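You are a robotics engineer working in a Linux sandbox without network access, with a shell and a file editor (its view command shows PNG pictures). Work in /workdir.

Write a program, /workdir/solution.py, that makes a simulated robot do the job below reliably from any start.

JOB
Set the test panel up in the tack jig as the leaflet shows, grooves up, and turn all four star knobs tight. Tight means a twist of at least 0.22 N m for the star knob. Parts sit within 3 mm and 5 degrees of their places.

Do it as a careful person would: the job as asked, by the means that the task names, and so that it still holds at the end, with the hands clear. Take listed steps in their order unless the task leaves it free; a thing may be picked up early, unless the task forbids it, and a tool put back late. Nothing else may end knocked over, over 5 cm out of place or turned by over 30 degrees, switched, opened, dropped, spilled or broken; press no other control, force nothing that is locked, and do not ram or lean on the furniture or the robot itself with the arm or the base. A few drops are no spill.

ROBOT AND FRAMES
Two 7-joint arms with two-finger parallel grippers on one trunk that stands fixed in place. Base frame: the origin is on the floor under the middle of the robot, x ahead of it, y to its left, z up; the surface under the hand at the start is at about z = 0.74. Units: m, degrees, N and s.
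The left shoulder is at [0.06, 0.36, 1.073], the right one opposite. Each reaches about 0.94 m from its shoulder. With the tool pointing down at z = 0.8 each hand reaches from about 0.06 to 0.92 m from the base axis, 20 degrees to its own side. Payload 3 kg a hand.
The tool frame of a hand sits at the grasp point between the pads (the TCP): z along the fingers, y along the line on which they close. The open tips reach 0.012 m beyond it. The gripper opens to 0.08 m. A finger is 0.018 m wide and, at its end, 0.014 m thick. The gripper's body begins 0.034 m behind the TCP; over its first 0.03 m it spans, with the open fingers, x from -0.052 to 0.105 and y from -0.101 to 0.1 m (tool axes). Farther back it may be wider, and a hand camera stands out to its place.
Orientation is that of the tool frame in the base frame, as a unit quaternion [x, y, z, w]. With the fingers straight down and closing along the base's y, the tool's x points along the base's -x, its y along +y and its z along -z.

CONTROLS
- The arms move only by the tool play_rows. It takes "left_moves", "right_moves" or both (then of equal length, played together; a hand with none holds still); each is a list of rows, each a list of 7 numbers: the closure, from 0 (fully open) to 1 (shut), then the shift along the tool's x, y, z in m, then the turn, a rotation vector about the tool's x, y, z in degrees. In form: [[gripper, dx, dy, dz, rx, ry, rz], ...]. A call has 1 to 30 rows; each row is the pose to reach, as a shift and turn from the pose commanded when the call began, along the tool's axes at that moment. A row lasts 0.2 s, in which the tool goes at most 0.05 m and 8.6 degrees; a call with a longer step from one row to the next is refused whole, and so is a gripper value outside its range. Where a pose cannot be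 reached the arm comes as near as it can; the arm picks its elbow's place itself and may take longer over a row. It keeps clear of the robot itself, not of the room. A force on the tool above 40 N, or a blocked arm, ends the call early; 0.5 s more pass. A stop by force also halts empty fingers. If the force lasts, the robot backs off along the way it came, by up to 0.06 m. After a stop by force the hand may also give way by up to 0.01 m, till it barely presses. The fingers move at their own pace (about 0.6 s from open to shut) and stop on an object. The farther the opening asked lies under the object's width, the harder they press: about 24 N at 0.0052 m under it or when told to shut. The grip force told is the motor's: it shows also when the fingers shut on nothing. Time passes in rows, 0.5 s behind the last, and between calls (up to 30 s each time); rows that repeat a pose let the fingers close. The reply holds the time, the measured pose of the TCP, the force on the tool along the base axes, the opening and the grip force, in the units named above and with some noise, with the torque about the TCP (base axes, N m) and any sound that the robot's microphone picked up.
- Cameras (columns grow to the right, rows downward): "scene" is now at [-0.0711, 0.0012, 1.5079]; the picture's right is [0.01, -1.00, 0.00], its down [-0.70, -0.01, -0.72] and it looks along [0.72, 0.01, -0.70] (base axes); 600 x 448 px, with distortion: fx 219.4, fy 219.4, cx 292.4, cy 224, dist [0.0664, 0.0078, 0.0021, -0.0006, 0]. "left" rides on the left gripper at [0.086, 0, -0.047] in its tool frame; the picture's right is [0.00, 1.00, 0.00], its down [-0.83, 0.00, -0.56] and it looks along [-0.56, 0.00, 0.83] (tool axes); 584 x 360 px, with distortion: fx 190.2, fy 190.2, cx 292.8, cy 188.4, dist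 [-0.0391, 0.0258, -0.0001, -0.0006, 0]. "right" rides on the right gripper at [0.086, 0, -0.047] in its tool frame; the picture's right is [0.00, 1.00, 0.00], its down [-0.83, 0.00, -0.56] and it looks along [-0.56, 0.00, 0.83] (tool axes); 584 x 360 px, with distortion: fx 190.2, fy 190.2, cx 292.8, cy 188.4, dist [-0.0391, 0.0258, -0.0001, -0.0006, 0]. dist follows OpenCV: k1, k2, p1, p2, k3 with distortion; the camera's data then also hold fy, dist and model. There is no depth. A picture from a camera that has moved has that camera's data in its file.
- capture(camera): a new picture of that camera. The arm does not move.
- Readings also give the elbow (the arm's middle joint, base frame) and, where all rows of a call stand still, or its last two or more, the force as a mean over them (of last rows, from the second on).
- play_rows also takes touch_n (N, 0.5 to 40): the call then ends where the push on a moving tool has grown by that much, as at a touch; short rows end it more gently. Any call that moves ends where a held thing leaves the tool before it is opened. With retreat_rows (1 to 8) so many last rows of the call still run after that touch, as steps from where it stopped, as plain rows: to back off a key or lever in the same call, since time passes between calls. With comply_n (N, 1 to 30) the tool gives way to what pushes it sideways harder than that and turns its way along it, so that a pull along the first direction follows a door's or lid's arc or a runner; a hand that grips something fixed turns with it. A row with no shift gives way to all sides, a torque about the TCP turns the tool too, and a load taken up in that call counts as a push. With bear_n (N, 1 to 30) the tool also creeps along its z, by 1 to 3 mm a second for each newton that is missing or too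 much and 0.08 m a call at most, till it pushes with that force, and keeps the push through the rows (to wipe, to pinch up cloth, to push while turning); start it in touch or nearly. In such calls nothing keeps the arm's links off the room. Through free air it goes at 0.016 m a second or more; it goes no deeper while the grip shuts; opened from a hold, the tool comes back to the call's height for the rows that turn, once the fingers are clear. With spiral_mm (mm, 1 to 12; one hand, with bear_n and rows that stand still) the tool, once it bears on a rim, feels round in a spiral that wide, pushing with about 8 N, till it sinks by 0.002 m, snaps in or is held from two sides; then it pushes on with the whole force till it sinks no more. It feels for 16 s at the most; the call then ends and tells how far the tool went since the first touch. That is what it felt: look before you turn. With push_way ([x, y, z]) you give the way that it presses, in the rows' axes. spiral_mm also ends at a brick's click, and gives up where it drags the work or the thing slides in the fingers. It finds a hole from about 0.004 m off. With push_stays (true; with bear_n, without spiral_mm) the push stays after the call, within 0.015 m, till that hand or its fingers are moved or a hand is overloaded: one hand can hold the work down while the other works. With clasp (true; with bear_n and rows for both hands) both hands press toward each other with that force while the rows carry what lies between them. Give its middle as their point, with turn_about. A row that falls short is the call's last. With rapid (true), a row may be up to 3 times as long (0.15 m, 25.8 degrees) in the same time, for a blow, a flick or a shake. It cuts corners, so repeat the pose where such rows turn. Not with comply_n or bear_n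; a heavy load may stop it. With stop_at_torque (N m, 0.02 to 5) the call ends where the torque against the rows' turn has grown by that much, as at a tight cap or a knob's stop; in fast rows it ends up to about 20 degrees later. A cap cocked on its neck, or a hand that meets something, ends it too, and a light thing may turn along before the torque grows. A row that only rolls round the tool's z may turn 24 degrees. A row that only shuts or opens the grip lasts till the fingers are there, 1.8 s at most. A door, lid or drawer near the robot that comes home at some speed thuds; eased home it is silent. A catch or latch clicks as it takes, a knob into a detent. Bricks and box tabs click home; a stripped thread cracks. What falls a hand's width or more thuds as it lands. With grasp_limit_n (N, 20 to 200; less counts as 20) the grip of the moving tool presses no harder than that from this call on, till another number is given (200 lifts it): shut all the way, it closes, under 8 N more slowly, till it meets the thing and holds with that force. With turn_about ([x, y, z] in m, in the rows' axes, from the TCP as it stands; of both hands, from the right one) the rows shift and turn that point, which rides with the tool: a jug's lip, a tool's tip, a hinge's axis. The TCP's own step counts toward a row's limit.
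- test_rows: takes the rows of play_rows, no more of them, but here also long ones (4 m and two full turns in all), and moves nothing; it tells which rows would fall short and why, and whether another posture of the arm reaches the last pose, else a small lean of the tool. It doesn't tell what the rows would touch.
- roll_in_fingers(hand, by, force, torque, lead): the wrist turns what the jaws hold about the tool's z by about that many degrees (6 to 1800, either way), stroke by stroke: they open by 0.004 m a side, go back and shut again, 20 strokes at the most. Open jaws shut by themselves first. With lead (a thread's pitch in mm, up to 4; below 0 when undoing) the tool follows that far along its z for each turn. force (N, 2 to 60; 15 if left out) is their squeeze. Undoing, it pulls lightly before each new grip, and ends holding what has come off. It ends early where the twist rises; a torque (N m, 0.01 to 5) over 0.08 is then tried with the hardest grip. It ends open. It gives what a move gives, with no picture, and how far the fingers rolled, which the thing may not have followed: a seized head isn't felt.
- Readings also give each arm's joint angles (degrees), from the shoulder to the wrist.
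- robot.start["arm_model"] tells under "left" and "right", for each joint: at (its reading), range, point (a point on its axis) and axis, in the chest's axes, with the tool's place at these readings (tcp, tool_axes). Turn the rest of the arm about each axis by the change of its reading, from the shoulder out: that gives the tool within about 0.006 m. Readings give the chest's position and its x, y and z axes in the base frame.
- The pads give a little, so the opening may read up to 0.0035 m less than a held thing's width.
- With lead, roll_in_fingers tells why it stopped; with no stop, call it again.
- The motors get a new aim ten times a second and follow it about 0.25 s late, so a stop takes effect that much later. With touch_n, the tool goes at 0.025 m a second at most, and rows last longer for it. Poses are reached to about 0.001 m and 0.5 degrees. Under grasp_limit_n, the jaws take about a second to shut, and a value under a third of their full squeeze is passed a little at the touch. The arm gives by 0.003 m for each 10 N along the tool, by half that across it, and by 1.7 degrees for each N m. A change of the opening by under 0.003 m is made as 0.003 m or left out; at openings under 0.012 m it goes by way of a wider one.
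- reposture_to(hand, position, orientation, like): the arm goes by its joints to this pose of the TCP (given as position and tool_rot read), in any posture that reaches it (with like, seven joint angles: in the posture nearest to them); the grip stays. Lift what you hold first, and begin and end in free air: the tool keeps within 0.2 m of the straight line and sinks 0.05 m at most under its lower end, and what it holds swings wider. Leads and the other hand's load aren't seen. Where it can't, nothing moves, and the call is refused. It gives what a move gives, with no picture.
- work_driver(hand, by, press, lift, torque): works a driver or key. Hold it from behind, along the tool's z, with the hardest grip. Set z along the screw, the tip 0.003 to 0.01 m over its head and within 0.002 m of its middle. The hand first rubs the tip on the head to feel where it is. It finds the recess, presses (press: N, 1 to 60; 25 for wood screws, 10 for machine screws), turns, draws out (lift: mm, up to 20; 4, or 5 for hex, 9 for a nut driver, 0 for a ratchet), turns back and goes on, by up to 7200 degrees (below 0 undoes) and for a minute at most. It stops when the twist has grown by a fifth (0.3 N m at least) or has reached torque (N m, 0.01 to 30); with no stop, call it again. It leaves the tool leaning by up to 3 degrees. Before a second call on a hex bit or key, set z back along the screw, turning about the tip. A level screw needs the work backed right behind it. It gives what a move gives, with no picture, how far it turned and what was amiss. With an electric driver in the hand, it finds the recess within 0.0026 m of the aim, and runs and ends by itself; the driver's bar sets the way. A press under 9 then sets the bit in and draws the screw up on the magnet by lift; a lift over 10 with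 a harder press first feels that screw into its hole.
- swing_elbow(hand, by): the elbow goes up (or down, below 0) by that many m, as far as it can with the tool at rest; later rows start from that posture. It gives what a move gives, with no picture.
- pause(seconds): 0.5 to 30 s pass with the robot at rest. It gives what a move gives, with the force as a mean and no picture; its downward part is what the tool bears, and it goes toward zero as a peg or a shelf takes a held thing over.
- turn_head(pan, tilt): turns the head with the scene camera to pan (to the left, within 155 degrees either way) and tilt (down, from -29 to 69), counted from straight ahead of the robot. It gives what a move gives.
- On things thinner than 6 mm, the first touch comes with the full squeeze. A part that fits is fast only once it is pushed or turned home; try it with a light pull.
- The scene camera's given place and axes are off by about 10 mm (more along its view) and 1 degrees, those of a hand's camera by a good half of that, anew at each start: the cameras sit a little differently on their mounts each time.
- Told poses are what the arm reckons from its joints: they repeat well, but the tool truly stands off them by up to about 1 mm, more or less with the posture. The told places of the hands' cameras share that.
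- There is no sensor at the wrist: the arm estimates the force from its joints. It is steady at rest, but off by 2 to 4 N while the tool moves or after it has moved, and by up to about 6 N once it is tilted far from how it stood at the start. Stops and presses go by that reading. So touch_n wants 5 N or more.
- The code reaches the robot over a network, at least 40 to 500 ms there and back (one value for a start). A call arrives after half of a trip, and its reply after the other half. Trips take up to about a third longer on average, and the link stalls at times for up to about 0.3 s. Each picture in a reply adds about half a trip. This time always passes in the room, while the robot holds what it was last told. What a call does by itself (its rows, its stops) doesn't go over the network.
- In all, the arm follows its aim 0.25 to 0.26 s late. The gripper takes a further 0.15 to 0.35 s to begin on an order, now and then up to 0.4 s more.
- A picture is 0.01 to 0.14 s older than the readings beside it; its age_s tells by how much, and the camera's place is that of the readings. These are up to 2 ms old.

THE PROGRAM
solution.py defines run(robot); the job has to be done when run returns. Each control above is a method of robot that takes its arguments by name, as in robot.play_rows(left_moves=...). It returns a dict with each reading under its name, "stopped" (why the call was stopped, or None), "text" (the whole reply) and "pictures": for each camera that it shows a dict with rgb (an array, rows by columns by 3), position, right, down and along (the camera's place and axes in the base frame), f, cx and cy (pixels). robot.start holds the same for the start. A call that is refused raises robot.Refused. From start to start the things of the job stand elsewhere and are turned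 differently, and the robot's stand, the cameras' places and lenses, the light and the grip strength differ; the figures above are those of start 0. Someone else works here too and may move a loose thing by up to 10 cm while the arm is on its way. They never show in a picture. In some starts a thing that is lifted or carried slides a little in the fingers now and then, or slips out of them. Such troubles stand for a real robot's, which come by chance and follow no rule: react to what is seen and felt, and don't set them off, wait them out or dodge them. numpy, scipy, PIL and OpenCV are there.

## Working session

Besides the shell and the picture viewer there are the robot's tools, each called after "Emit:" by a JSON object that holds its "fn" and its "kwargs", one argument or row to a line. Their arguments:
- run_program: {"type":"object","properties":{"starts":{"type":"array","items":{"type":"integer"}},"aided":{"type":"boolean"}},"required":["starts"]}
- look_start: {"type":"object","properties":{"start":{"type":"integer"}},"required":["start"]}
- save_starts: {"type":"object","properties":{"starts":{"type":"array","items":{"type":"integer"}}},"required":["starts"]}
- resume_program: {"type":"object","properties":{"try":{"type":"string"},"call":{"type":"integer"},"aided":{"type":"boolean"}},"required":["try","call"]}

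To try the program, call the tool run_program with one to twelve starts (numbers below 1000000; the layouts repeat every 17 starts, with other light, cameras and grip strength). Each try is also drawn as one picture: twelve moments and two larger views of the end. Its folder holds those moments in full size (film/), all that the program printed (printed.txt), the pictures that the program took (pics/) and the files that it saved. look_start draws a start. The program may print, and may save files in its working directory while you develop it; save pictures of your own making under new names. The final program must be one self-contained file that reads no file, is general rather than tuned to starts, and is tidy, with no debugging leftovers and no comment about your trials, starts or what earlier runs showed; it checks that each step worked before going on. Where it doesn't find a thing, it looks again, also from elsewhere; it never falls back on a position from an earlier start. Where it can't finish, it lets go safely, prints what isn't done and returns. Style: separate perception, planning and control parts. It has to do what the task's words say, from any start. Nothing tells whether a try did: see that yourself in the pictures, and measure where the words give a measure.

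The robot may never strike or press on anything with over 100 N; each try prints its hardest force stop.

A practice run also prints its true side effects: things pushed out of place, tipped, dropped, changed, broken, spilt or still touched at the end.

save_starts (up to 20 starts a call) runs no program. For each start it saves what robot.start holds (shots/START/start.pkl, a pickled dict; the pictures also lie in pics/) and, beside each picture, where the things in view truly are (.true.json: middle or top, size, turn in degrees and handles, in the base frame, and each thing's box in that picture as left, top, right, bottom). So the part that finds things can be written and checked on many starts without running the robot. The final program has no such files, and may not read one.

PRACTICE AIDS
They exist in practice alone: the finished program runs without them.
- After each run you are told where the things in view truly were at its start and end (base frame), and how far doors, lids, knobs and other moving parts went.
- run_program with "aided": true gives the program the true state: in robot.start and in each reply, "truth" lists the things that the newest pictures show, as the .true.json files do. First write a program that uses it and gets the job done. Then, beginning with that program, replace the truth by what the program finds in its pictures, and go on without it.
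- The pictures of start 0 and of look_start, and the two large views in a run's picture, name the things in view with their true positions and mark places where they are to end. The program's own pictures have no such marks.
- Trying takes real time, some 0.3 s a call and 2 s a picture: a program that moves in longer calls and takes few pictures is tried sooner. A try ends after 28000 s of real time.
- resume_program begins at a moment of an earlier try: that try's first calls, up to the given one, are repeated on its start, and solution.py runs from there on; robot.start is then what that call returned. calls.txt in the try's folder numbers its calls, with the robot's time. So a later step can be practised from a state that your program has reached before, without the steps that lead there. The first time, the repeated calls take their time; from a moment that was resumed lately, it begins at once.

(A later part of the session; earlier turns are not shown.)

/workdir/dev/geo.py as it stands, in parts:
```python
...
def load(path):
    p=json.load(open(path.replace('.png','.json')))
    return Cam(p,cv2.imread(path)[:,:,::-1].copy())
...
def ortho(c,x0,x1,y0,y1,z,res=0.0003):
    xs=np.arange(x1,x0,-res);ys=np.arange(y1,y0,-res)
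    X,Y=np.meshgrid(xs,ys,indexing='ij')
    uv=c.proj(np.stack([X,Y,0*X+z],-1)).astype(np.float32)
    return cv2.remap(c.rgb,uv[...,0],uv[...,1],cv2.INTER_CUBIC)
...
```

View /workdir/v/m.png

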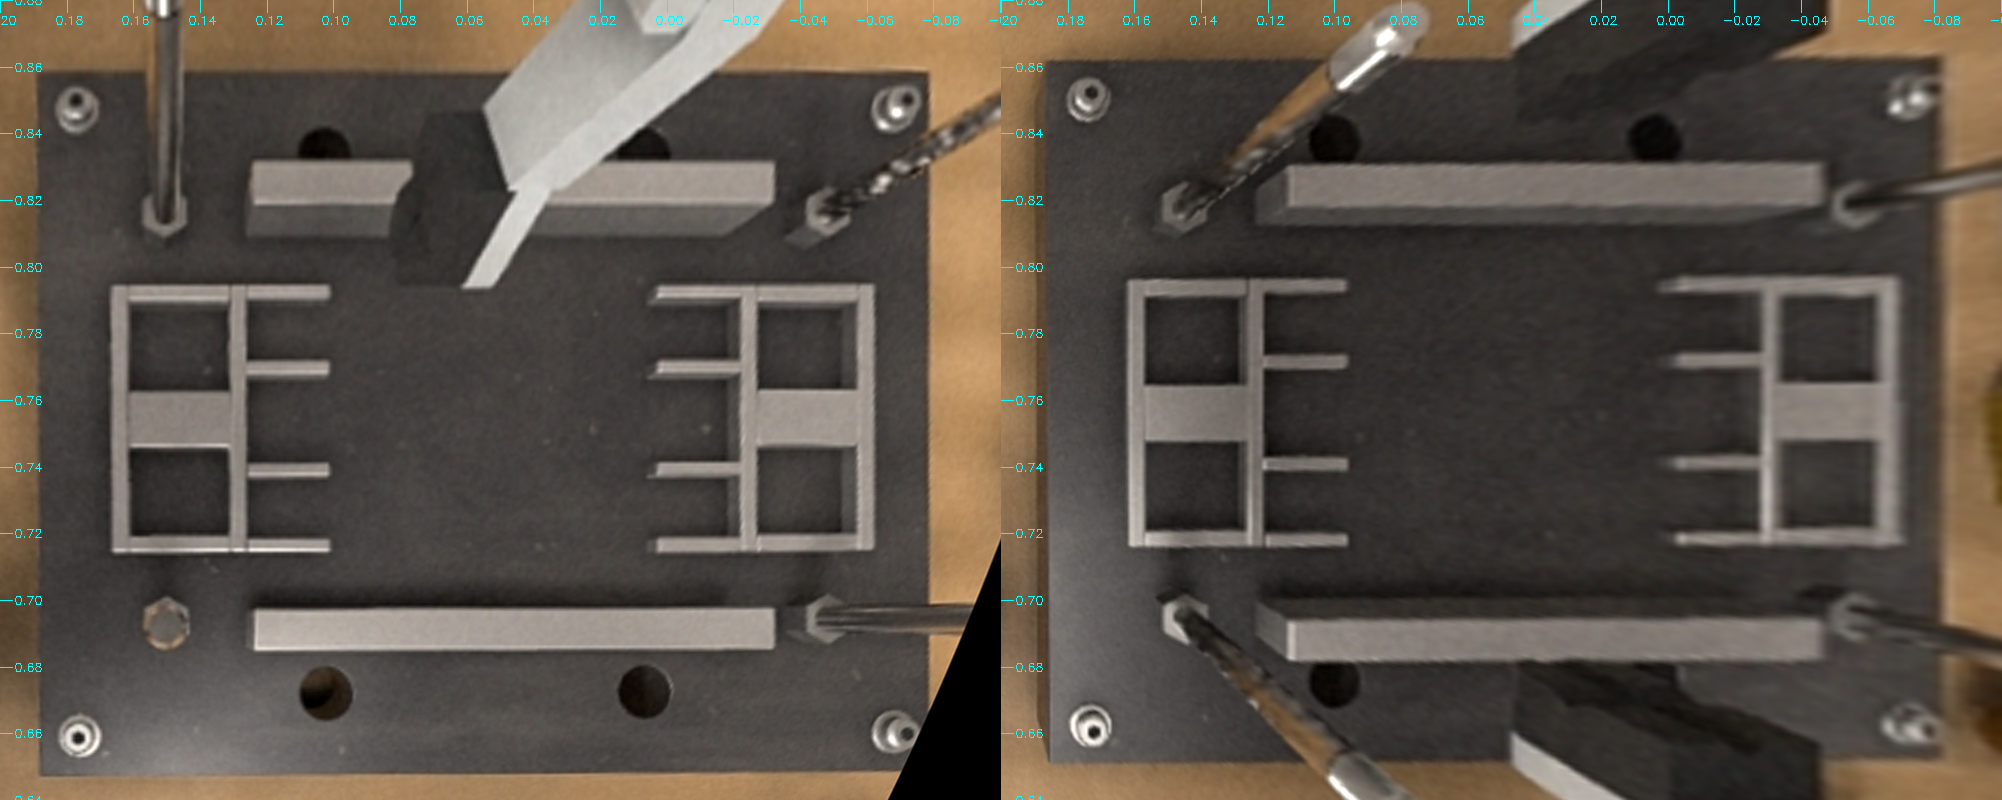

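```bash
cd /workdir/dev; python3 - <<'E'
from geo import *
import json
for s in range(17):
    out=[]
    for cam in ['left','right','scene']:
        c=load(f'../shots/{s}/pics/000_{cam}.png')
        res=0.002
        o=ortho(c,0.5,1.0,-0.3,0.4,0.757,res).astype(np.float32)
        g=o.mean(2); sat=(o[...,0]-o[...,2])/(g+10)
        wood=(sat>0.35).astype(np.float32)
        best=(-9,)
        for yaw in range(-12,13,1):
            T=np.zeros((140,170),np.float32)
            for (w,h,v) in [(0.29,0.234,1),(0.27,0.214,-0.17)]:
                b=cv2.boxPoints(((85,70),(w/res,h/res),-yaw)); cv2.fillConvexPoly(T,np.round(b*16).astype(np.int32),v,shift=4)
            r=cv2.matchTemplate(wood,T,cv2.TM_CCORR); _,m,_,loc=cv2.minMaxLoc(r)
            if m>best[0]: best=(m,1.0-(loc[1]+70)*res,0.4-(loc[0]+85)*res,yaw)
        out.append('%5d %.3f %.3f %3d'%best)
    seen={}
    for c in ['scene','left','right']:
        for t in json.load(open(f'/workdir/shots/{s}/pics/000_{c}.true.json'))['things']:
            seen[(t['name'],tuple(t['centre']))]=t
    f=lambda n:[(t['centre'][0],t['centre'][1],int(t['yaw'])) for k,t in sorted(seen.items()) if k[0]==n]
    print(s,' | '.join(out),'sill',f('sill plank'),'mid',f('middle plank'),'clamp',f('clamp bar'))
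E
```

```text
0  2192 0.748 0.058   0 |  2067 0.754 0.042   0 |  1449 0.756 0.052   2 sill [(0.677, 0.298, 96), (0.893, 0.319, -104)] mid [(0.797, 0.366, -94)] clamp [(0.82, -0.27, -93), (0.927, -0.268, -84)]
1  1268 0.736 0.052  -2 |  1349 0.754 0.042   1 |  1525 0.722 0.036   0 sill [(0.691, 0.313, 95), (0.907, 0.375, -103)] mid [(0.768, 0.3, -88)] clamp [(0.832, -0.289, -92), (0.901, -0.299, -80)]
2  1264 0.744 0.052   0 |  1265 0.748 0.048   0 |  1328 0.758 0.064   2 sill [(0.712, 0.32, 92), (0.931, 0.276, -90)] mid [(0.82, 0.334, -114)] clamp [(0.833, -0.241, -91), (0.881, -0.284, -92)]
3  1426 0.758 0.050   0 |  1447 0.760 0.042  -1 |  1246 0.728 0.066  -1 sill [(0.684, 0.289, 92), (0.908, 0.366, -71)] mid [(0.787, 0.326, -94)] clamp [(0.837, -0.245, -85), (0.906, -0.254, -81)]
4  1399 0.758 0.054   0 |  1470 0.764 0.042   0 |  2298 0.740 0.052   0 sill [(0.702, 0.331, 99), (0.91, 0.359, -65)] mid [(0.789, 0.38, -87)] clamp [(0.833, -0.274, -87), (0.884, -0.275, -89)]
5  1498 0.752 0.054   0 |  1605 0.748 0.048   0 |  1251 0.748 0.058   0 sill [(0.703, 0.34, 91), (0.883, 0.335, -81)] mid [(0.783, 0.291, -97)] clamp [(0.841, -0.236, -87), (0.913, -0.196, -101)]
6  1973 0.754 0.056   0 |  1453 0.754 0.044   0 |  1220 0.762 0.064   1 sill [(0.7, 0.336, 89), (0.894, 0.337, -87)] mid [(0.801, 0.37, -105)] clamp [(0.813, -0.282, -86), (0.917, -0.218, -76)]
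7  1375 0.746 0.050  -2 |  1763 0.762 0.048  -1 |  1707 0.740 0.064   0 sill [(0.711, 0.339, 86), (0.921, 0.27, -86)] mid [(0.806, 0.362, -99)] clamp [(0.829, -0.267, -91), (0.89, -0.145, -95)]
8  2359 0.764 0.052   0 |  1808 0.736 0.054   0 |  2126 0.764 0.050   0 sill [(0.687, 0.365, 84), (0.925, 0.267, -90)] mid [(0.815, 0.376, -99)] clamp [(0.817, -0.24, -90), (0.915, -0.234, -81)]
9  1273 0.746 0.046   0 |  1272 0.744 0.048   0 |  1528 0.754 0.064   0 sill [(0.702, 0.368, 97), (0.898, 0.295, -104)] mid [(0.794, 0.308, -89)] clamp [(0.835, -0.262, -90), (0.912, -0.148, -100)]
10  1825 0.756 0.054   0 |  1260 0.744 0.050   0 |  1218 0.726 0.052   0 sill [(0.712, 0.319, 86), (0.898, 0.308, -84)] mid [(0.801, 0.306, -80)] clamp [(0.821, -0.275, -90), (0.91, -0.193, -86)]
11  1799 0.746 0.044   0 |  1261 0.746 0.046   0 |  2260 0.724 0.042   0 sill [(0.69, 0.371, 89), (0.902, 0.379, -109)] mid [(0.779, 0.324, -82)] clamp [(0.839, -0.238, -92), (0.91, -0.214, -93)]
12  1976 0.750 0.054   0 |  1266 0.738 0.040   2 |  1385 0.752 0.064   0 sill [(0.714, 0.289, 95), (0.897, 0.347, -91)] mid [(0.81, 0.316, -82)] clamp [(0.843, -0.241, -90), (0.91, -0.205, -83)]
13  2070 0.752 0.058   0 |  1988 0.742 0.046   1 |  1267 0.758 0.068   2 sill [(0.714, 0.371, 92), (0.91, 0.35, -76)] mid [(0.802, 0.318, -87)] clamp [(0.839, -0.258, -90), (0.91, -0.289, -98)]
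14  2145 0.744 0.054   0 |  1880 0.750 0.044   0 |  2098 0.762 0.048   0 sill [(0.702, 0.322, 90), (0.877, 0.336, -103)] mid [(0.779, 0.346, -92)] clamp [(0.838, -0.254, -87), (0.928, -0.217, -81)]
15  1198 0.738 0.056   4 |  1116 0.774 0.060  -2 |  1829 0.740 0.060   2 sill [(0.697, 0.334, 90), (0.914, 0.375, -111)] mid [(0.792, 0.352, -77)] clamp [(0.833, -0.249, -90), (0.9, -0.287, -79)]
16  1266 0.744 0.060   0 |  1264 0.768 0.044  -2 |  2203 0.760 0.060   0 sill [(0.698, 0.293, 84), (0.907, 0.369, -74)] mid [(0.797, 0.347, -98)] clamp [(0.837, -0.276, -87), (0.906, -0.226, -84)]
```

```bash
cd /workdir; cat > dev/base.py <<'E'
import numpy as np, cv2, time, pickle
from scipy.spatial.transform import Rotation as Rot
DOWN=np.array([[-1.,0,0],[0,1,0],[0,0,-1]])
def down(yaw=0,pitch=0,roll=0):
    return Rot.from_euler('z',yaw,degrees=True).as_matrix()@Rot.from_euler('y',-pitch,degrees=True).as_matrix()@Rot.from_euler('x',roll,degrees=True).as_matrix()@DOWN
SH={'left':np.array([0.06,0.36,1.073]),'right':np.array([0.06,-0.36,1.073])}
def stretch(side,p,R):
    a=np.asarray(p)-0.207*R[:,2]-SH[side]; al=a@R[:,2]
    return float(np.hypot(np.sqrt(max(a@a-al*al,0))-0.088,al))
class Arm:
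    def __init__(s,robot,side):
        s.r=robot;s.side=side;s.grip=0.;s.take(robot.start)
    def take(s,rep):
        s.rep=rep
        s.p=np.array(rep[s.side+'_position'],float);s.R=Rot.from_quat(rep[s.side+'_tool_rot']).as_matrix()
    def rows(s,p,R,step=0.04,ang=7.5,grip=None):
        if grip is not None: s.grip=grip
        d=s.R.T@(np.asarray(p)-s.p); rv=Rot.from_matrix(s.R.T@R).as_rotvec(degrees=True)
        n=int(max(1,np.ceil(np.linalg.norm(d)/step),np.ceil(np.linalg.norm(rv)/ang)))
        return [[s.grip,*map(float,d*k/n),*map(float,rv*k/n)] for k in range(1,n+1)]
    def go(s,p,R=None,step=0.04,grip=None,hold=1,**kw):
        R=s.R if R is None else R
        d=stretch(s.side,p,R)
        if d>0.7155:
            print('OUT OF REACH',p,d); return None
        while True:
            rows=s.rows(p,R,step,grip=grip); rows+=[rows[-1]]*hold
            rep=s.r.play_rows(**{s.side+'_moves':rows[:30]},**kw)
            s.take(rep)
            if len(rows)<=30 or rep['stopped']: break
        return rep
    def shot(s,p,Rm,**kw):
        r=s.go(p,Rm,**kw)
        if r is None: return
        print(s.side,np.round(p,3),np.round(s.p-p,4),r['stopped'],r[s.side+'_joint angles'],round(stretch(s.side,p,Rm),4))
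        return s.r.capture(camera=s.side)
E
cat dev/base.py > solution.py; cat >> solution.py <<'E'
def run(robot):
    L=Arm(robot,'left');R=Arm(robot,'right')
    log=[]
    def shot(A,p,Rm,**kw):
        c=A.shot(p,Rm,**kw)
        if c: log.append((A.side,A.rep,c))
    R.go([0.5,-0.4,1.05])
    for p,a in [([0.76,0.06,0.92],(0,0)),([0.72,0.0,0.89],(0,0)),([0.76,0.13,0.875],(0,-10)),([0.68,0.05,0.87],(0,15)),([0.74,0.06,0.92],(-45,0)),([0.74,0.08,0.90],(-90,0)),([0.75,0.15,0.88],(-90,10)),([0.72,0.08,0.90],(-140,0)),([0.70,0.08,0.90],(-179,0)),([0.72,0.08,0.92],(-90,0,20)),([0.72,0.08,0.92],(0,0,-25)),([0.74,0.06,0.92],(45,0)),([0.74,0.03,0.90],(90,0)),([0.74,0.10,0.88],(90,-15)),([0.68,0.10,0.92],(0,0))]:
        shot(L,p,down(*a))
    # left-side parts
    for p,a in [([0.68,0.27,0.86],(90,0)),([0.79,0.31,0.815],(90,10)),([0.79,0.37,0.86],(45,0)),([0.79,0.37,0.86],(0,0)),([0.79,0.43,0.82],(-90,10)),([0.68,0.36,0.82],(-90,10)),([0.59,0.37,0.80],(-90,10)),([0.6,0.33,0.88],(0,0))]:
        shot(L,p,down(*a))
    L.go([0.55,0.35,1.05],down(0,0))
    for p,a in [([0.72,-0.02,0.92],(0,0)),([0.66,0.05,0.89],(0,10)),([0.74,-0.04,0.89],(45,0)),([0.75,-0.03,0.89],(90,0)),([0.76,-0.06,0.875],(90,15)),([0.70,0.0,0.91],(140,0)),([0.70,0.0,0.91],(0,0,25)),([0.70,0.02,0.91],(-60,0)),([0.68,-0.1,0.92],(0,0)),
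                ([0.72,-0.24,0.84],(0,10)),([0.80,-0.24,0.84],(0,0)),([0.81,-0.21,0.83],(-90,0)),([0.64,-0.19,0.83],(-90,0)),([0.57,-0.18,0.83],(-90,0)),([0.6,-0.2,0.86],(0,0)),([0.64,-0.36,0.82],(0,20)),([0.7,-0.40,0.83],(70,15)),([0.82,-0.34,0.83],(90,0))]:
        shot(R,p,down(*a))
    R.go([0.6,-0.2,0.98],down(90,0))
    R.go([0.55,-0.10,1.12],down(90,56))
    for a in [(0,0),(90,0),(-90,0),(-90,80)]:
        L.go([0.55,0.14,1.03],down(*a))
        c=robot.capture(camera='right'); log.append(('gripper',L.rep,c))
    L.go([0.55,0.14,1.03],down(0,0),grip=1,hold=4); c=robot.capture(camera='right'); log.append(('gripper',L.rep,c))
    L.go([0.55,0.14,1.03],down(90,0),grip=0.7,hold=4); c=robot.capture(camera='right'); log.append(('gripper',L.rep,c))
    pickle.dump(log,open('log.pkl','wb'))
E
```

```text
(no output)
```

Emit:
{"fn": "run_program", "kwargs": {
  "starts": [0]
}}

```text
start 0: the program ran to its end; ended at 128 s after 98 calls; force stops 0; side effects: none; picture: runs/004_start0/film.png
truly, at the start (base frame, m): stop pin middle [0.743, -0.17, 0.77], turned -82.0 degrees; stop pin middle [0.75, -0.221, 0.77], turned -82.0 degrees; stop pin middle [0.758, -0.273, 0.77], turned -82.0 degrees; stop pin middle [0.765, -0.324, 0.77], turned -82.0 degrees; backing bar middle [0.571, 0.332, 0.747], turned -81.0 degrees; sill plank middle [0.893, 0.319, 0.759], turned -104.0 degrees; clamp bar middle [0.82, -0.27, 0.746], turned -93.0 degrees; backing bar middle [0.618, 0.307, 0.747], turned -91.0 degrees; sill plank middle [0.677, 0.298, 0.759], turned 96.0 degrees; clamp bar middle [0.927, -0.268, 0.746], turned -84.0 degrees; middle plank middle [0.797, 0.366, 0.751], turned -94.0 degrees; run-off tab middle [0.591, -0.084, 0.758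], turned -72.0 degrees; run-off tab middle [0.563, -0.179, 0.758], turned -92.0 degrees; run-off tab middle [0.587, -0.27, 0.758], turned -86.0 degrees; run-off tab middle [0.621, -0.331, 0.758], turned -94.0 degrees; star knob middle [0.642, -0.153, 0.753], turned -8.0 degrees
truly, at the end (base frame, m): stop pin middle [0.743, -0.17, 0.77], turned -82.0 degrees; stop pin middle [0.75, -0.221, 0.77], turned -82.0 degrees; stop pin middle [0.758, -0.273, 0.77], turned -82.0 degrees; stop pin middle [0.765, -0.324, 0.77], turned -82.0 degrees; backing bar middle [0.571, 0.332, 0.747], turned -81.0 degrees; sill plank middle [0.893, 0.319, 0.759], turned -104.0 degrees; clamp bar middle [0.82, -0.27, 0.746], turned -93.0 degrees; backing bar middle [0.618, 0.307, 0.747], turned -91.0 degrees; sill plank middle [0.679, 0.399, 0.759], turned 96.0 degrees; clamp bar middle [0.927, -0.268, 0.746], turned -84.0 degrees; middle plank middle [0.797, 0.366, 0.751], turned -94.0 degrees; run-off tab middle [0.563, -0.179, 0.758], turned -92.0 degrees; run-off tab middle [0.587, -0.27, 0.758], turned -86.0 degrees; run-off tab middle [0.621, -0.331, 0.758], turned -94.0 degrees; star knob middle [0.642, -0.153, 0.753], turned -8.0 degrees; star knob middle [0.675, -0.208, 0.753], turned -1.0 degrees
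.0003  0.0002] None [2.5, 46.3, -4.2, 80.9, 3.5, 52.8, 42.7] 0.6421
left [0.79 0.37 0.86] [0.0001 0.     0.    ] None [-5.3, 46.6, 6.0, 80.4, -5.3, 53.4, 1.8] 0.6421
left [0.79 0.43 0.82] [0.0004 0.0003 0.    ] None [-26.2, 55.2, 25.9, 77.1, -14.4, 53.1, -91.4] 0.6514
left [0.68 0.36 0.82] [-0.0007 -0.0003  0.0002] None [-30.3, 37.9, 29.5, 111.0, -12.8, 36.6, -85.5] 0.5352
left [0.59 0.37 0.8 ] [0.0007 0.001  0.0007] None [-36.6, 30.2, 31.3, 129.7, -11.8, 26.0, -88.2] 0.4491
left [0.6  0.33 0.88] [ 0.0005 -0.0006 -0.0004] None [-8.0, 16.2, 11.1, 129.1, -5.3, 35.0, 7.0] 0.453
right [ 0.72 -0.02  0.92] [ 0.0003  0.0009 -0.0007] None [21.5, 44.6, 8.2, 74.8, -6.6, 61.1, 30.6] 0.6567
right [0.66 0.05 0.89] [0.0005 0.0004 0.    ] None [30.6, 39.3, 5.4, 90.8, -13.4, 42.2, 43.7] 0.6103
right [ 0.74 -0.04  0.89] [-0.0006 -0.0013  0.0003] None [14.6, 49.2, 15.4, 72.5, -13.5, 60.1, -13.0] 0.664
right [ 0.75 -0.03  0.89] [0.0007 0.0001 0.0003] None [11.8, 54.2, 22.1, 65.2, -20.1, 64.3, -56.0] 0.6773
right [ 0.76  -0.06   0.875] [-0.0004 -0.0001  0.    ] None [-0.3, 53.0, 29.5, 75.9, -11.4, 50.9, -65.4] 0.6545
right [0.7  0.   0.91] [-0.0005  0.0005 -0.0007] None [6.3, 48.1, 32.4, 77.7, -27.1, 61.9, -97.2] 0.6478
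right [0.7  0.   0.91] [ 0.0011 -0.0004  0.0009] None [7.6, 40.5, 22.1, 91.0, 13.6, 41.0, 14.0] 0.6089
right [0.7  0.02 0.91] [-0.0005  0.0007 -0.0005] None [33.4, 45.3, -3.7, 74.7, 2.9, 60.2, 89.4] 0.6578
right [ 0.68 -0.1   0.92] [-0.0006 -0.0007  0.0001] None [17.9, 30.8, 5.5, 98.1, -3.4, 51.2, 24.6] 0.5868
right [ 0.72 -0.24  0.84] [-0.0003 -0.0007  0.0008] None [9.2, 35.1, 1.2, 107.4, -5.8, 27.8, 15.1] 0.5505
right [ 0.8  -0.24  0.84] [ 0.0002  0.0002 -0.0005] None [7.1, 52.5, 3.0, 72.6, -2.9, 55.1, 10.6] 0.6622
right [ 0.81 -0.21  0.83] [-0.0002  0.0002 -0.0002] None [19.3, 57.6, -12.4, 65.9, 12.1, 57.6, 96.2] 0.6778
right [ 0.64 -0.19  0.83] [-0.0001 -0.0008  0.0011] None [29.5, 30.7, -13.3, 115.1, 12.0, 35.4, 98.2] 0.5177
right [ 0.57 -0.18  0.83] [ 0.0001  0.     -0.0008] None [33.8, 23.1, -13.5, 128.8, 11.2, 29.1, 101.5] 0.4543
right [ 0.6  -0.2   0.86] [-0.0002  0.0004  0.0007] None [15.4, 21.1, 1.1, 124.6, -0.8, 34.4, 17.3] 0.4752
right [ 0.64 -0.36  0.82] [-0.0007 -0.0004 -0.0005] None [-1.1, 27.1, 0.8, 133.0, -2.0, 0.0, 1.5] 0.4356
right [ 0.7  -0.4   0.83] [0.0005 0.0002 0.0002] None [-41.5, 42.1, 37.3, 108.7, -15.9, 34.7, -69.5] 0.5424
right [ 0.82 -0.34  0.83] [-0.0001  0.0004 -0.001 ] None [-16.2, 60.1, 28.0, 66.6, -28.4, 60.1, -75.9] 0.6732
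```

```bash
cd /workdir; ls runs runs/004_start0; cat runs/004_start0/printed.txt
```

```text
runs:
002_start0
003_start0
004_start0

runs/004_start0:
calls.txt
film
film.png
log.pkl
pics
printed.txt
solution.py
left [0.76 0.06 0.92] [-0.0005 -0.0003 -0.0006] None [19.8, 48.8, 5.2, 67.2, -4.4, 64.2, 25.1] 0.6757
left [0.72 0.   0.89] [ 0.0002 -0.0002  0.0008] None [24.7, 48.6, 5.7, 72.0, -5.0, 59.7, 31.0] 0.6642
left [0.76  0.13  0.875] [ 0.0002  0.001  -0.0004] None [13.9, 54.1, 5.7, 62.9, -1.4, 72.6, 18.2] 0.6846
left [0.68 0.05 0.87] [ 0.     -0.0004  0.0002] None [27.8, 34.5, -0.8, 104.3, -13.1, 28.6, 37.9] 0.5605
left [0.74 0.06 0.92] [-0.0005 -0.0003 -0.0002] None [14.5, 45.1, 13.3, 74.5, -10.9, 61.7, -15.9] 0.6575
left [0.74 0.08 0.9 ] [ 0.0005  0.0003 -0.0006] None [7.5, 46.0, 20.4, 78.0, -17.2, 58.9, -58.7] 0.6483
left [0.75 0.15 0.88] [ 0.0003 -0.0001  0.    ] None [-4.7, 44.7, 25.0, 86.4, -9.9, 49.8, -70.5] 0.6237
left [0.72 0.08 0.9 ] [-0.0004 -0.0007  0.0004] None [0.0, 44.6, 30.0, 84.2, -24.2, 57.6, -104.1] 0.6299
left [0.7  0.08 0.9 ] [0.0002 0.0009 0.0001] None [-5.8, 43.5, 36.9, 89.7, -29.8, 56.7, -139.1] 0.6115
left [0.72 0.08 0.92] [-0.0003 -0.0001 -0.0005] None [11.5, 32.7, 13.2, 101.5, -29.2, 30.6, -45.2] 0.5689
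left [0.72 0.08 0.92] [0.0005 0.0003 0.0005] None [3.7, 37.1, 18.3, 93.0, 18.2, 45.2, 5.6] 0.6006
left [0.74 0.06 0.92] [-0.0003 -0.0009 -0.0001] None [26.2, 44.4, -3.3, 74.8, 2.8, 61.0, 67.6] 0.6575
left [0.74 0.03 0.9 ] [ 0.0002 -0.0001  0.0002] None [32.9, 49.1, -10.4, 70.1, 9.1, 61.5, 111.4] 0.6687
left [0.74 0.1  0.88] [0.0002 0.0003 0.0006] None [21.3, 42.0, -3.4, 86.5, 21.7, 48.5, 94.7] 0.6229
left [0.68 0.1  0.92] [-0.0004  0.0003 -0.0006] None [18.1, 30.8, 5.3, 98.0, -3.1, 51.2, 24.6] 0.5868
left [0.68 0.27 0.86] [0.     0.0003 0.0009] None [20.6, 30.4, -13.0, 109.7, 9.8, 41.5, 92.0] 0.5385
left [0.79  0.31  0.815] [-0.0007 -0.0004 -0.0001] None [18.3, 53.0, -16.7, 78.4, 4.5, 51.2, 94.6] 0.6492
left [0.79 0.37 0.86] [ 0.     -0.0003  0.0002] None [2.5, 46.3, -4.2, 80.9, 3.5, 52.8, 42.7] 0.6421
left [0.79 0.37 0.86] [0.0001 0.     0.    ] None [-5.3, 46.6, 6.0, 80.4, -5.3, 53.4, 1.8] 0.6421
left [0.79 0.43 0.82] [0.0004 0.0003 0.    ] None [-26.2, 55.2, 25.9, 77.1, -14.4, 53.1, -91.4] 0.6514
left [0.68 0.36 0.82] [-0.0007 -0.0003  0.0002] None [-30.3, 37.9, 29.5, 111.0, -12.8, 36.6, -85.5] 0.5352
left [0.59 0.37 0.8 ] [0.0007 0.001  0.0007] None [-36.6, 30.2, 31.3, 129.7, -11.8, 26.0, -88.2] 0.4491
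left [0.6  0.33 0.88] [ 0.0005 -0.0006 -0.0004] None [-8.0, 16.2, 11.1, 129.1, -5.3, 35.0, 7.0] 0.453
right [ 0.72 -0.02  0.92] [ 0.0003  0.0009 -0.0007] None [21.5, 44.6, 8.2, 74.8, -6.6, 61.1, 30.6] 0.6567
right [0.66 0.05 0.89] [0.0005 0.0004 0.    ] None [30.6, 39.3, 5.4, 90.8, -13.4, 42.2, 43.7] 0.6103
right [ 0.74 -0.04  0.89] [-0.0006 -0.0013  0.0003] None [14.6, 49.2, 15.4, 72.5, -13.5, 60.1, -13.0] 0.664
right [ 0.75 -0.03  0.89] [0.0007 0.0001 0.0003] None [11.8, 54.2, 22.1, 65.2, -20.1, 64.3, -56.0] 0.6773
right [ 0.76  -0.06   0.875] [-0.0004 -0.0001  0.    ] None [-0.3, 53.0, 29.5, 75.9, -11.4, 50.9, -65.4] 0.6545
right [0.7  0.   0.91] [-0.0005  0.0005 -0.0007] None [6.3, 48.1, 32.4, 77.7, -27.1, 61.9, -97.2] 0.6478
right [0.7  0.   0.91] [ 0.0011 -0.0004  0.0009] None [7.6, 40.5, 22.1, 91.0, 13.6, 41.0, 14.0] 0.6089
right [0.7  0.02 0.91] [-0.0005  0.0007 -0.0005] None [33.4, 45.3, -3.7, 74.7, 2.9, 60.2, 89.4] 0.6578
right [ 0.68 -0.1   0.92] [-0.0006 -0.0007  0.0001] None [17.9, 30.8, 5.5, 98.1, -3.4, 51.2, 24.6] 0.5868
right [ 0.72 -0.24  0.84] [-0.0003 -0.0007  0.0008] None [9.2, 35.1, 1.2, 107.4, -5.8, 27.8, 15.1] 0.5505
right [ 0.8  -0.24  0.84] [ 0.0002  0.0002 -0.0005] None [7.1, 52.5, 3.0, 72.6, -2.9, 55.1, 10.6] 0.6622
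right [ 0.81 -0.21  0.83] [-0.0002  0.0002 -0.0002] None [19.3, 57.6, -12.4, 65.9, 12.1, 57.6, 96.2] 0.6778
right [ 0.64 -0.19  0.83] [-0.0001 -0.0008  0.0011] None [29.5, 30.7, -13.3, 115.1, 12.0, 35.4, 98.2] 0.5177
right [ 0.57 -0.18  0.83] [ 0.0001  0.     -0.0008] None [33.8, 23.1, -13.5, 128.8, 11.2, 29.1, 101.5] 0.4543
right [ 0.6  -0.2   0.86] [-0.0002  0.0004  0.0007] None [15.4, 21.1, 1.1, 124.6, -0.8, 34.4, 17.3] 0.4752
right [ 0.64 -0.36  0.82] [-0.0007 -0.0004 -0.0005] None [-1.1, 27.1, 0.8, 133.0, -2.0, 0.0, 1.5] 0.4356
right [ 0.7  -0.4   0.83] [0.0005 0.0002 0.0002] None [-41.5, 42.1, 37.3, 108.7, -15.9, 34.7, -69.5] 0.5424
right [ 0.82 -0.34  0.83] [-0.0001  0.0004 -0.001 ] None [-16.2, 60.1, 28.0, 66.6, -28.4, 60.1, -75.9] 0.6732
```

```bash
cd /workdir; python3 - <<'E'
import cv2,numpy as np,glob
fs=sorted(glob.glob('runs/004_start0/pics/*.png'))[-6:]
ims=[cv2.resize(cv2.imread(f)[::-1,::-1][60:330,150:430],None,fx=2.3,fy=2.3,interpolation=cv2.INTER_CUBIC) for f in fs]
cv2.imwrite('v/m.png',np.vstack([np.hstack(ims[:3]),np.hstack(ims[3:])]))
E
```

```text
(no output)
```

View /workdir/v/m.png

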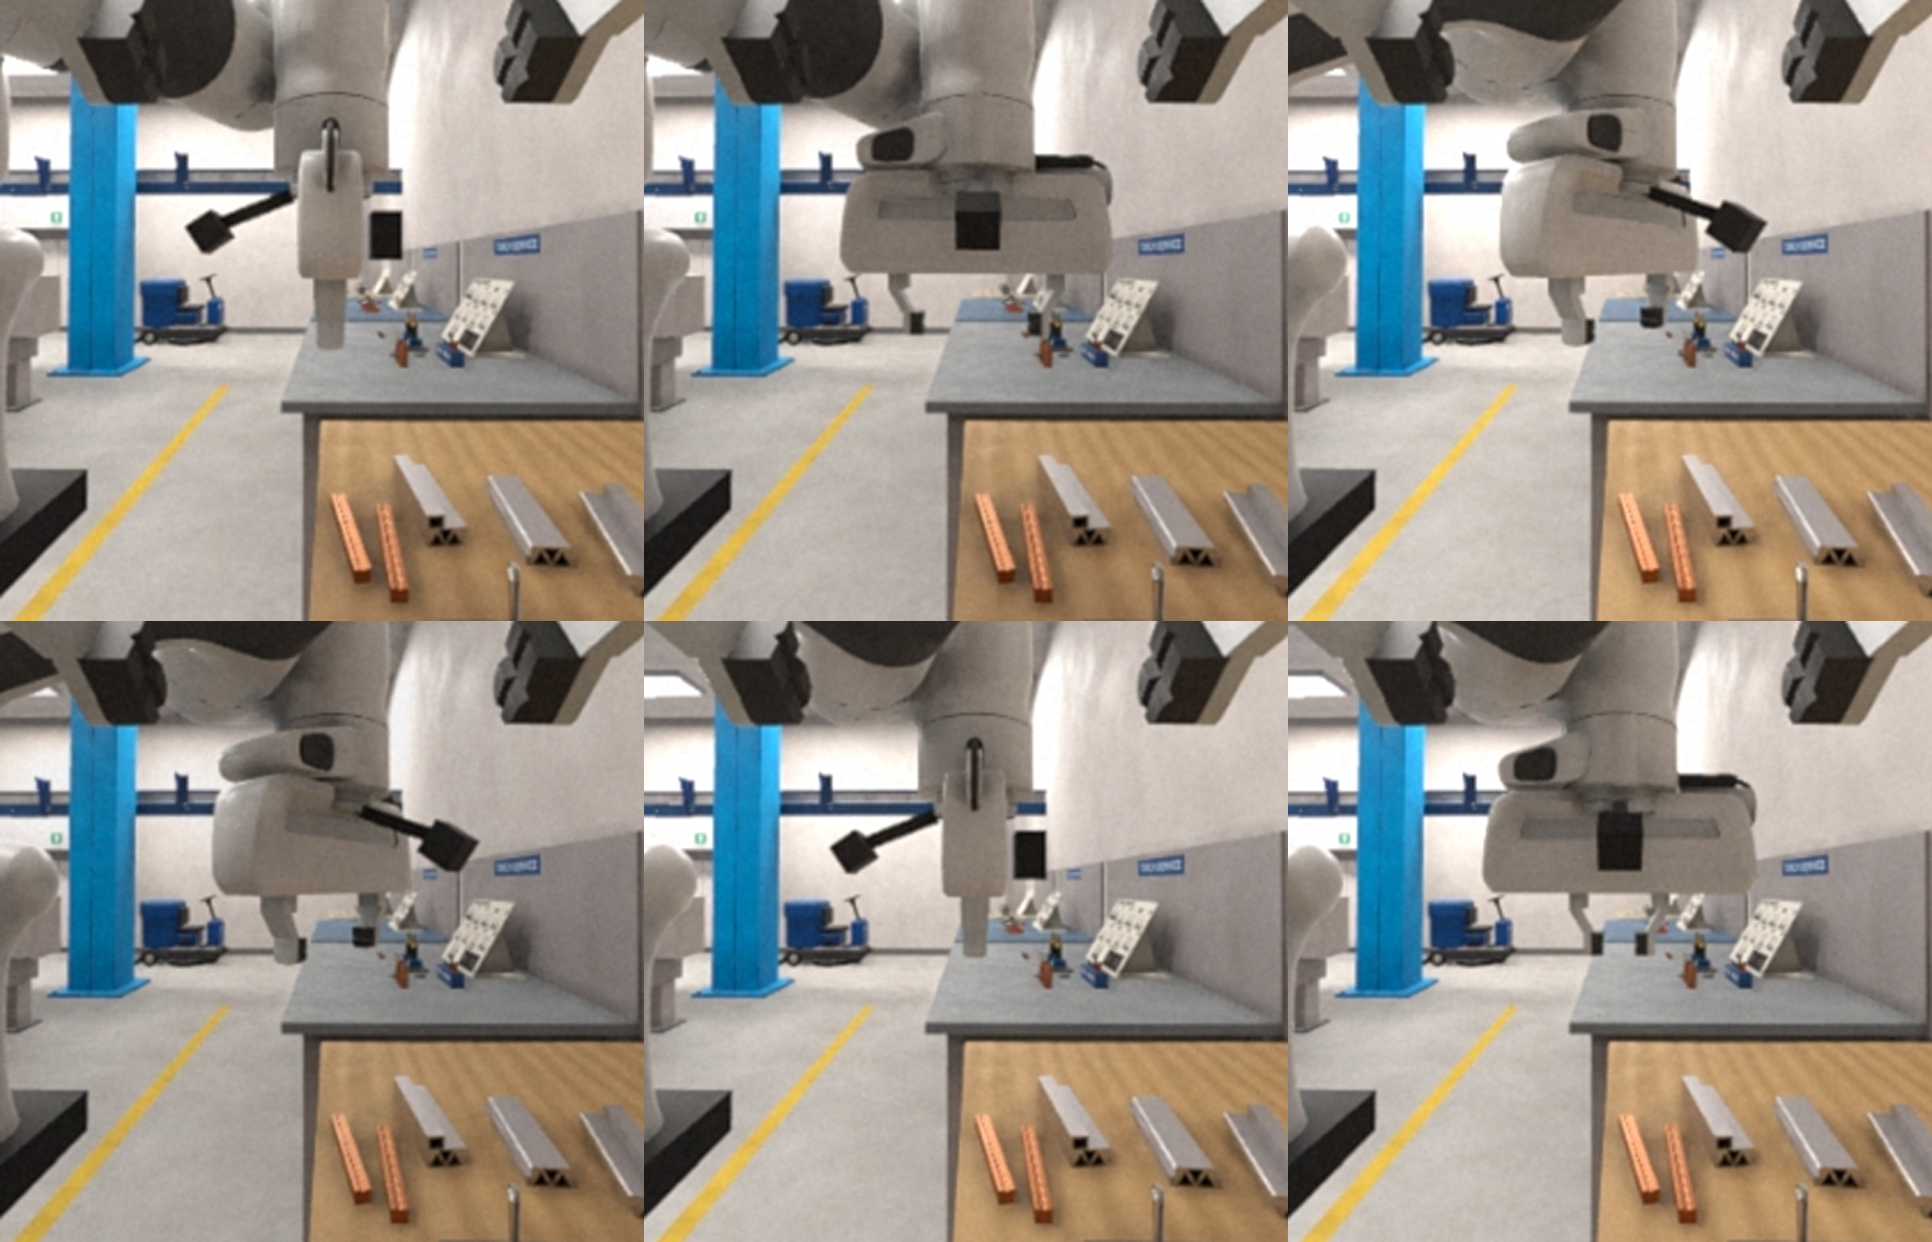

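```bash
cd /workdir
mkdir -p dev/src; cat > dev/src/10_geometry.py <<'E'
# ======================================================================
# Geometry: poses, cameras and solid models
# ======================================================================

UP = np.array([0.0, 0.0, 1.0])


def unit(v):
    v = np.asarray(v, float)
    return v / np.maximum(np.linalg.norm(v, axis=-1, keepdims=True), 1e-12)


def turn(axis, degrees):
    return Rotation.from_rotvec(unit(axis) * np.radians(degrees)).as_matrix()


def wrap(degrees, period=360.0):
    return (degrees + period / 2) % period - period / 2


class Pose:
    """A rigid placement: rotation matrix R and position p."""

    def __init__(self, p=(0, 0, 0), R=None):
        self.p = np.array(p, float)
        self.R = np.eye(3) if R is None else np.array(R, float)

    @staticmethod
    def flat(x, y, z, yaw=0.0):
        return Pose((x, y, z), turn(UP, yaw))

    @staticmethod
    def twist(v):
        return Pose(v[:3], Rotation.from_rotvec(v[3:]).as_matrix())

    def __matmul__(self, other):
        return Pose(self.p + self.R @ other.p, self.R @ other.R)

    def __call__(self, points):
        return np.asarray(points, float) @ self.R.T + self.p

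    def inv(self):
        return Pose(-self.R.T @ self.p, self.R.T)

    def shifted(self, by):
        return Pose(self.p + by, self.R)

    def raised(self, by):
        return Pose(self.p + UP * by, self.R)

    def turned(self, axis, degrees, about=None):
        about = self.p if about is None else np.asarray(about, float)
        R = turn(axis, degrees)
        return Pose(about + R @ (self.p - about), R @ self.R)

    def angle_to(self, other):
        return float(np.degrees(Rotation.from_matrix(self.R.T @ other.R).magnitude()))

    def toward(self, other, share):
        rotvec = Rotation.from_matrix(self.R.T @ other.R).as_rotvec() * share
        return Pose(self.p + (other.p - self.p) * share, self.R @ Rotation.from_rotvec(rotvec).as_matrix())

    @property
    def yaw(self):
        return float(np.degrees(np.arctan2(self.R[1, 0] - self.R[0, 1], self.R[0, 0] + self.R[1, 1])))

    @property
    def tilt(self):
        return float(np.degrees(np.arccos(np.clip(self.R[2, 2], -1, 1))))


class Lens:
    """Pinhole projection with OpenCV's distortion, in the camera's own axes."""

    def __init__(self, picture):
        self.f = np.array([picture["f"], picture.get("fy", picture["f"])], float)
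        self.c = np.array([picture["cx"], picture["cy"]], float)
        self.dist = np.array(picture.get("dist", np.zeros(5)), float)

    def project(self, q):
        depth = np.maximum(q[..., 2], 1e-3)
        x, y = np.clip(q[..., 0] / depth, -3, 3), np.clip(q[..., 1] / depth, -3, 3)
        k1, k2, p1, p2, k3 = self.dist
        r2 = x * x + y * y
        radial = 1 + r2 * (k1 + r2 * (k2 + r2 * k3))
        u = x * radial + 2 * p1 * x * y + p2 * (r2 + 2 * x * x)
        v = y * radial + p1 * (r2 + 2 * y * y) + 2 * p2 * x * y
        return np.stack([u, v], -1) * self.f + self.c

    def rays(self, pixels):
        K = np.array([[self.f[0], 0, self.c[0]], [0, self.f[1], self.c[1]], [0, 0, 1]])
        stop = (cv2.TERM_CRITERIA_COUNT | cv2.TERM_CRITERIA_EPS, 30, 1e-6)
        xy = cv2.undistortPointsIter(np.asarray(pixels, float).reshape(-1, 1, 2), K, self.dist, None, None, stop)
        return np.column_stack([xy.reshape(-1, 2), np.ones(len(xy))])


class Convex:
    """A convex solid: its corners, face planes (n.x + d <= 0 inside) and edges."""

    def __init__(self, corners, tag=""):
        self.corners = np.array(corners, float)
        self.tag = tag
        hull = ConvexHull(self.corners)
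        planes, face_of = [], []
        for plane in hull.equations:
            same = [i for i, known in enumerate(planes) if known[:3] @ plane[:3] > 1 - 1e-8]
            if not same:
                planes.append(plane)
            face_of.append(same[0] if same else len(planes) - 1)
        self.planes = np.array(planes)
        self.edges = []
        for a, (simplex, neighbours) in enumerate(zip(hull.simplices, hull.neighbors)):
            for k, b in enumerate(neighbours):
                if a < b and face_of[a] != face_of[b]:
                    self.edges.append((*np.delete(simplex, k), face_of[a], face_of[b]))
        self.centre = (self.corners.min(0) + self.corners.max(0)) / 2
        self.radius = np.linalg.norm(self.corners - self.centre, axis=1).max()

    def distance(self, points):
        """Signed distance to the nearest face plane: below zero inside."""
        return (points @ self.planes[:, :3].T + self.planes[:, 3]).max(-1)

    def entry(self, eye, ways, grow=0.0):
        """Where the rays eye + t * way enter the solid; inf for those that miss it."""
        start = self.planes[:, :3] @ eye + self.planes[:, 3] - grow
        slope = ways @ self.planes[:, :3].T
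        slope[np.abs(slope) < 1e-12] = 1e-12
        t = -start / slope
        first = np.where(slope < 0, t, -np.inf).max(1)
        last = np.where(slope > 0, t, np.inf).min(1)
        return np.where((first < last) & (last > 0), first, np.inf)


def box(x, y, z, tag=""):
    return Convex([(a, b, c) for a in x for b in y for c in z], tag)


def extrusion(profile, half_length, tag=""):
    """A convex x-z profile drawn out along y."""
    return Convex([(x, y, z) for x, z in profile for y in (-half_length, half_length)], tag)


def lathe(rings, at=(0, 0), sides=20, tag=""):
    """A convex body of revolution about a vertical axis, from (radius, z) rings."""
    angles = np.arange(sides) * 2 * np.pi / sides
    return Convex([(at[0] + r * np.cos(a), at[1] + r * np.sin(a), z) for r, z in rings for a in angles], tag)


class Model:
    """A union of convex solids, with points sampled on the edges that a camera can see."""

    def __init__(self, solids, holes=(), spacing=0.003):
        self.solids = solids
        self.corners = np.vstack([s.corners for s in solids])
        rows = []
        for index, solid in enumerate(solids):
            for i, j, fa, fb in solid.edges:
                a, b = solid.corners[i], solid.corners[j]
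                na, nb = solid.planes[fa, :3], solid.planes[fb, :3]
                if na[2] < nb[2]:
                    na, nb = nb, na
                count = max(1, int(np.linalg.norm(b - a) / spacing))
                for t in (np.arange(count) + 0.5) / count:
                    rows.append((*(a + (b - a) * t), *unit(b - a), *na, *nb, index))
        rows = np.array(rows)
        rows = rows[~self._at_joint(rows)]
        for x, y, z, radius, facing in holes:
            for a in np.arange(16) * np.pi / 8:
                out = np.array([np.cos(a), np.sin(a), 0])
                rows = np.vstack([rows, (*((x, y, z) + radius * out), *np.cross(UP, out), *(UP * facing), *-out, -1)])
        self.points, self.tangents = rows[:, 0:3], rows[:, 3:6]
        self.upper, self.lower = rows[:, 6:9], rows[:, 9:12]
        self.tags = np.array([solids[int(i)].tag if i >= 0 else "hole" for i in rows[:, 12]])
        self.sharp = (self.upper * self.lower).sum(1) < np.cos(np.radians(32))

    def _at_joint(self, rows):
        """Edge points where one solid merely meets another."""
        points, na, nb = rows[:, 0:3], rows[:, 6:9], rows[:, 9:12]
        joint = np.zeros(len(rows), bool)
        for index, solid in enumerate(self.solids):
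            for out, along in ((na, nb), (nb, na)):
                inward = unit(along - out * (along * out).sum(1, keepdims=True))
                joint |= (solid.distance(points + 1e-4 * (out - inward)) < 0) & (rows[:, 12] != index)
        return joint

    def distance(self, points):
        return np.min([s.distance(points) for s in self.solids], axis=0)

    def hides(self, pose, eye, points, grow=0.0, slack=0.0006):
        """Which of the points lie behind this model, seen from the eye."""
        back = pose.inv()
        eye = back(eye)
        ways = back(points) - eye
        lengths = np.linalg.norm(ways, axis=1)
        ways = ways / lengths[:, None]
        hidden = np.zeros(len(points), bool)
        for solid in self.solids:
            offset = solid.centre - eye
            near = np.flatnonzero(offset @ offset - (ways @ offset) ** 2 < (solid.radius + 2 * abs(grow)) ** 2)
            if len(near):
                hidden[near] |= solid.entry(eye, ways[near], grow) < lengths[near] - slack
        return hidden
E
cat > dev/hdr.py <<'E'
import itertools
import cv2
import numpy as np
from scipy.spatial import ConvexHull
from scipy.spatial.transform import Rotation
E
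cd dev; python3 - <<'E'
import pickle,numpy as np
from scipy.spatial.transform import Rotation as Rot
log=pickle.load(open('../runs/004_start0/log.pkl','rb'))
print(log[0][2].keys())
for side in ['left','right']:
    P=[];Rs=[]
    for s,rep,c in log:
        if s!=side: continue
        pic=c['pictures'][side]
        r=c if side+'_position' in c else rep
        R=Rot.from_quat(r[side+'_tool_rot']).as_matrix(); p=np.array(r[side+'_position'])
        P.append(R.T@(pic['position']-p)); Rs.append(Rot.from_matrix(R.T@np.array([pic['right'],pic['down'],pic['along']]).T).as_rotvec(degrees=True))
    print(np.mean(P,0),np.std(P,0),np.mean(Rs,0),np.std(Rs,0)); print(Rot.from_rotvec(np.mean(Rs,0),degrees=True).as_matrix().round(4))
print(pic['position'],pic['right'],rep['left_position'],rep['left_tool_rot'])
E
```

```text
dict_keys(['stopped', 'text', 'taken', 'pictures'])
[ 0.08565656 -0.00029013 -0.04761933] [0.00046884 0.00045386 0.000254  ] [-26.83411465 -26.84400562  87.10629516] [0.10212248 0.08801521 0.05490963]
[[-7.000e-04 -8.265e-01 -5.630e-01]
 [ 1.000e+00 -6.000e-04 -3.000e-04]
 [-1.000e-04 -5.630e-01  8.265e-01]]
[ 8.57013885e-02  3.71448614e-05 -4.71835606e-02] [0.00027339 0.00026835 0.00016978] [-26.80680899 -26.89303528  87.12559527] [0.10368296 0.0898684  0.06296577]
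[[-1.300e-03 -8.264e-01 -5.632e-01]
 [ 1.000e+00 -8.000e-04 -1.200e-03]
 [ 6.000e-04 -5.632e-01  8.264e-01]]
[ 0.8202 -0.4255  0.8769] [-1.      0.006   0.0024] [0.5498, 0.1398, 1.0305] [0.708, -0.706, -0.003, -0.001]
```

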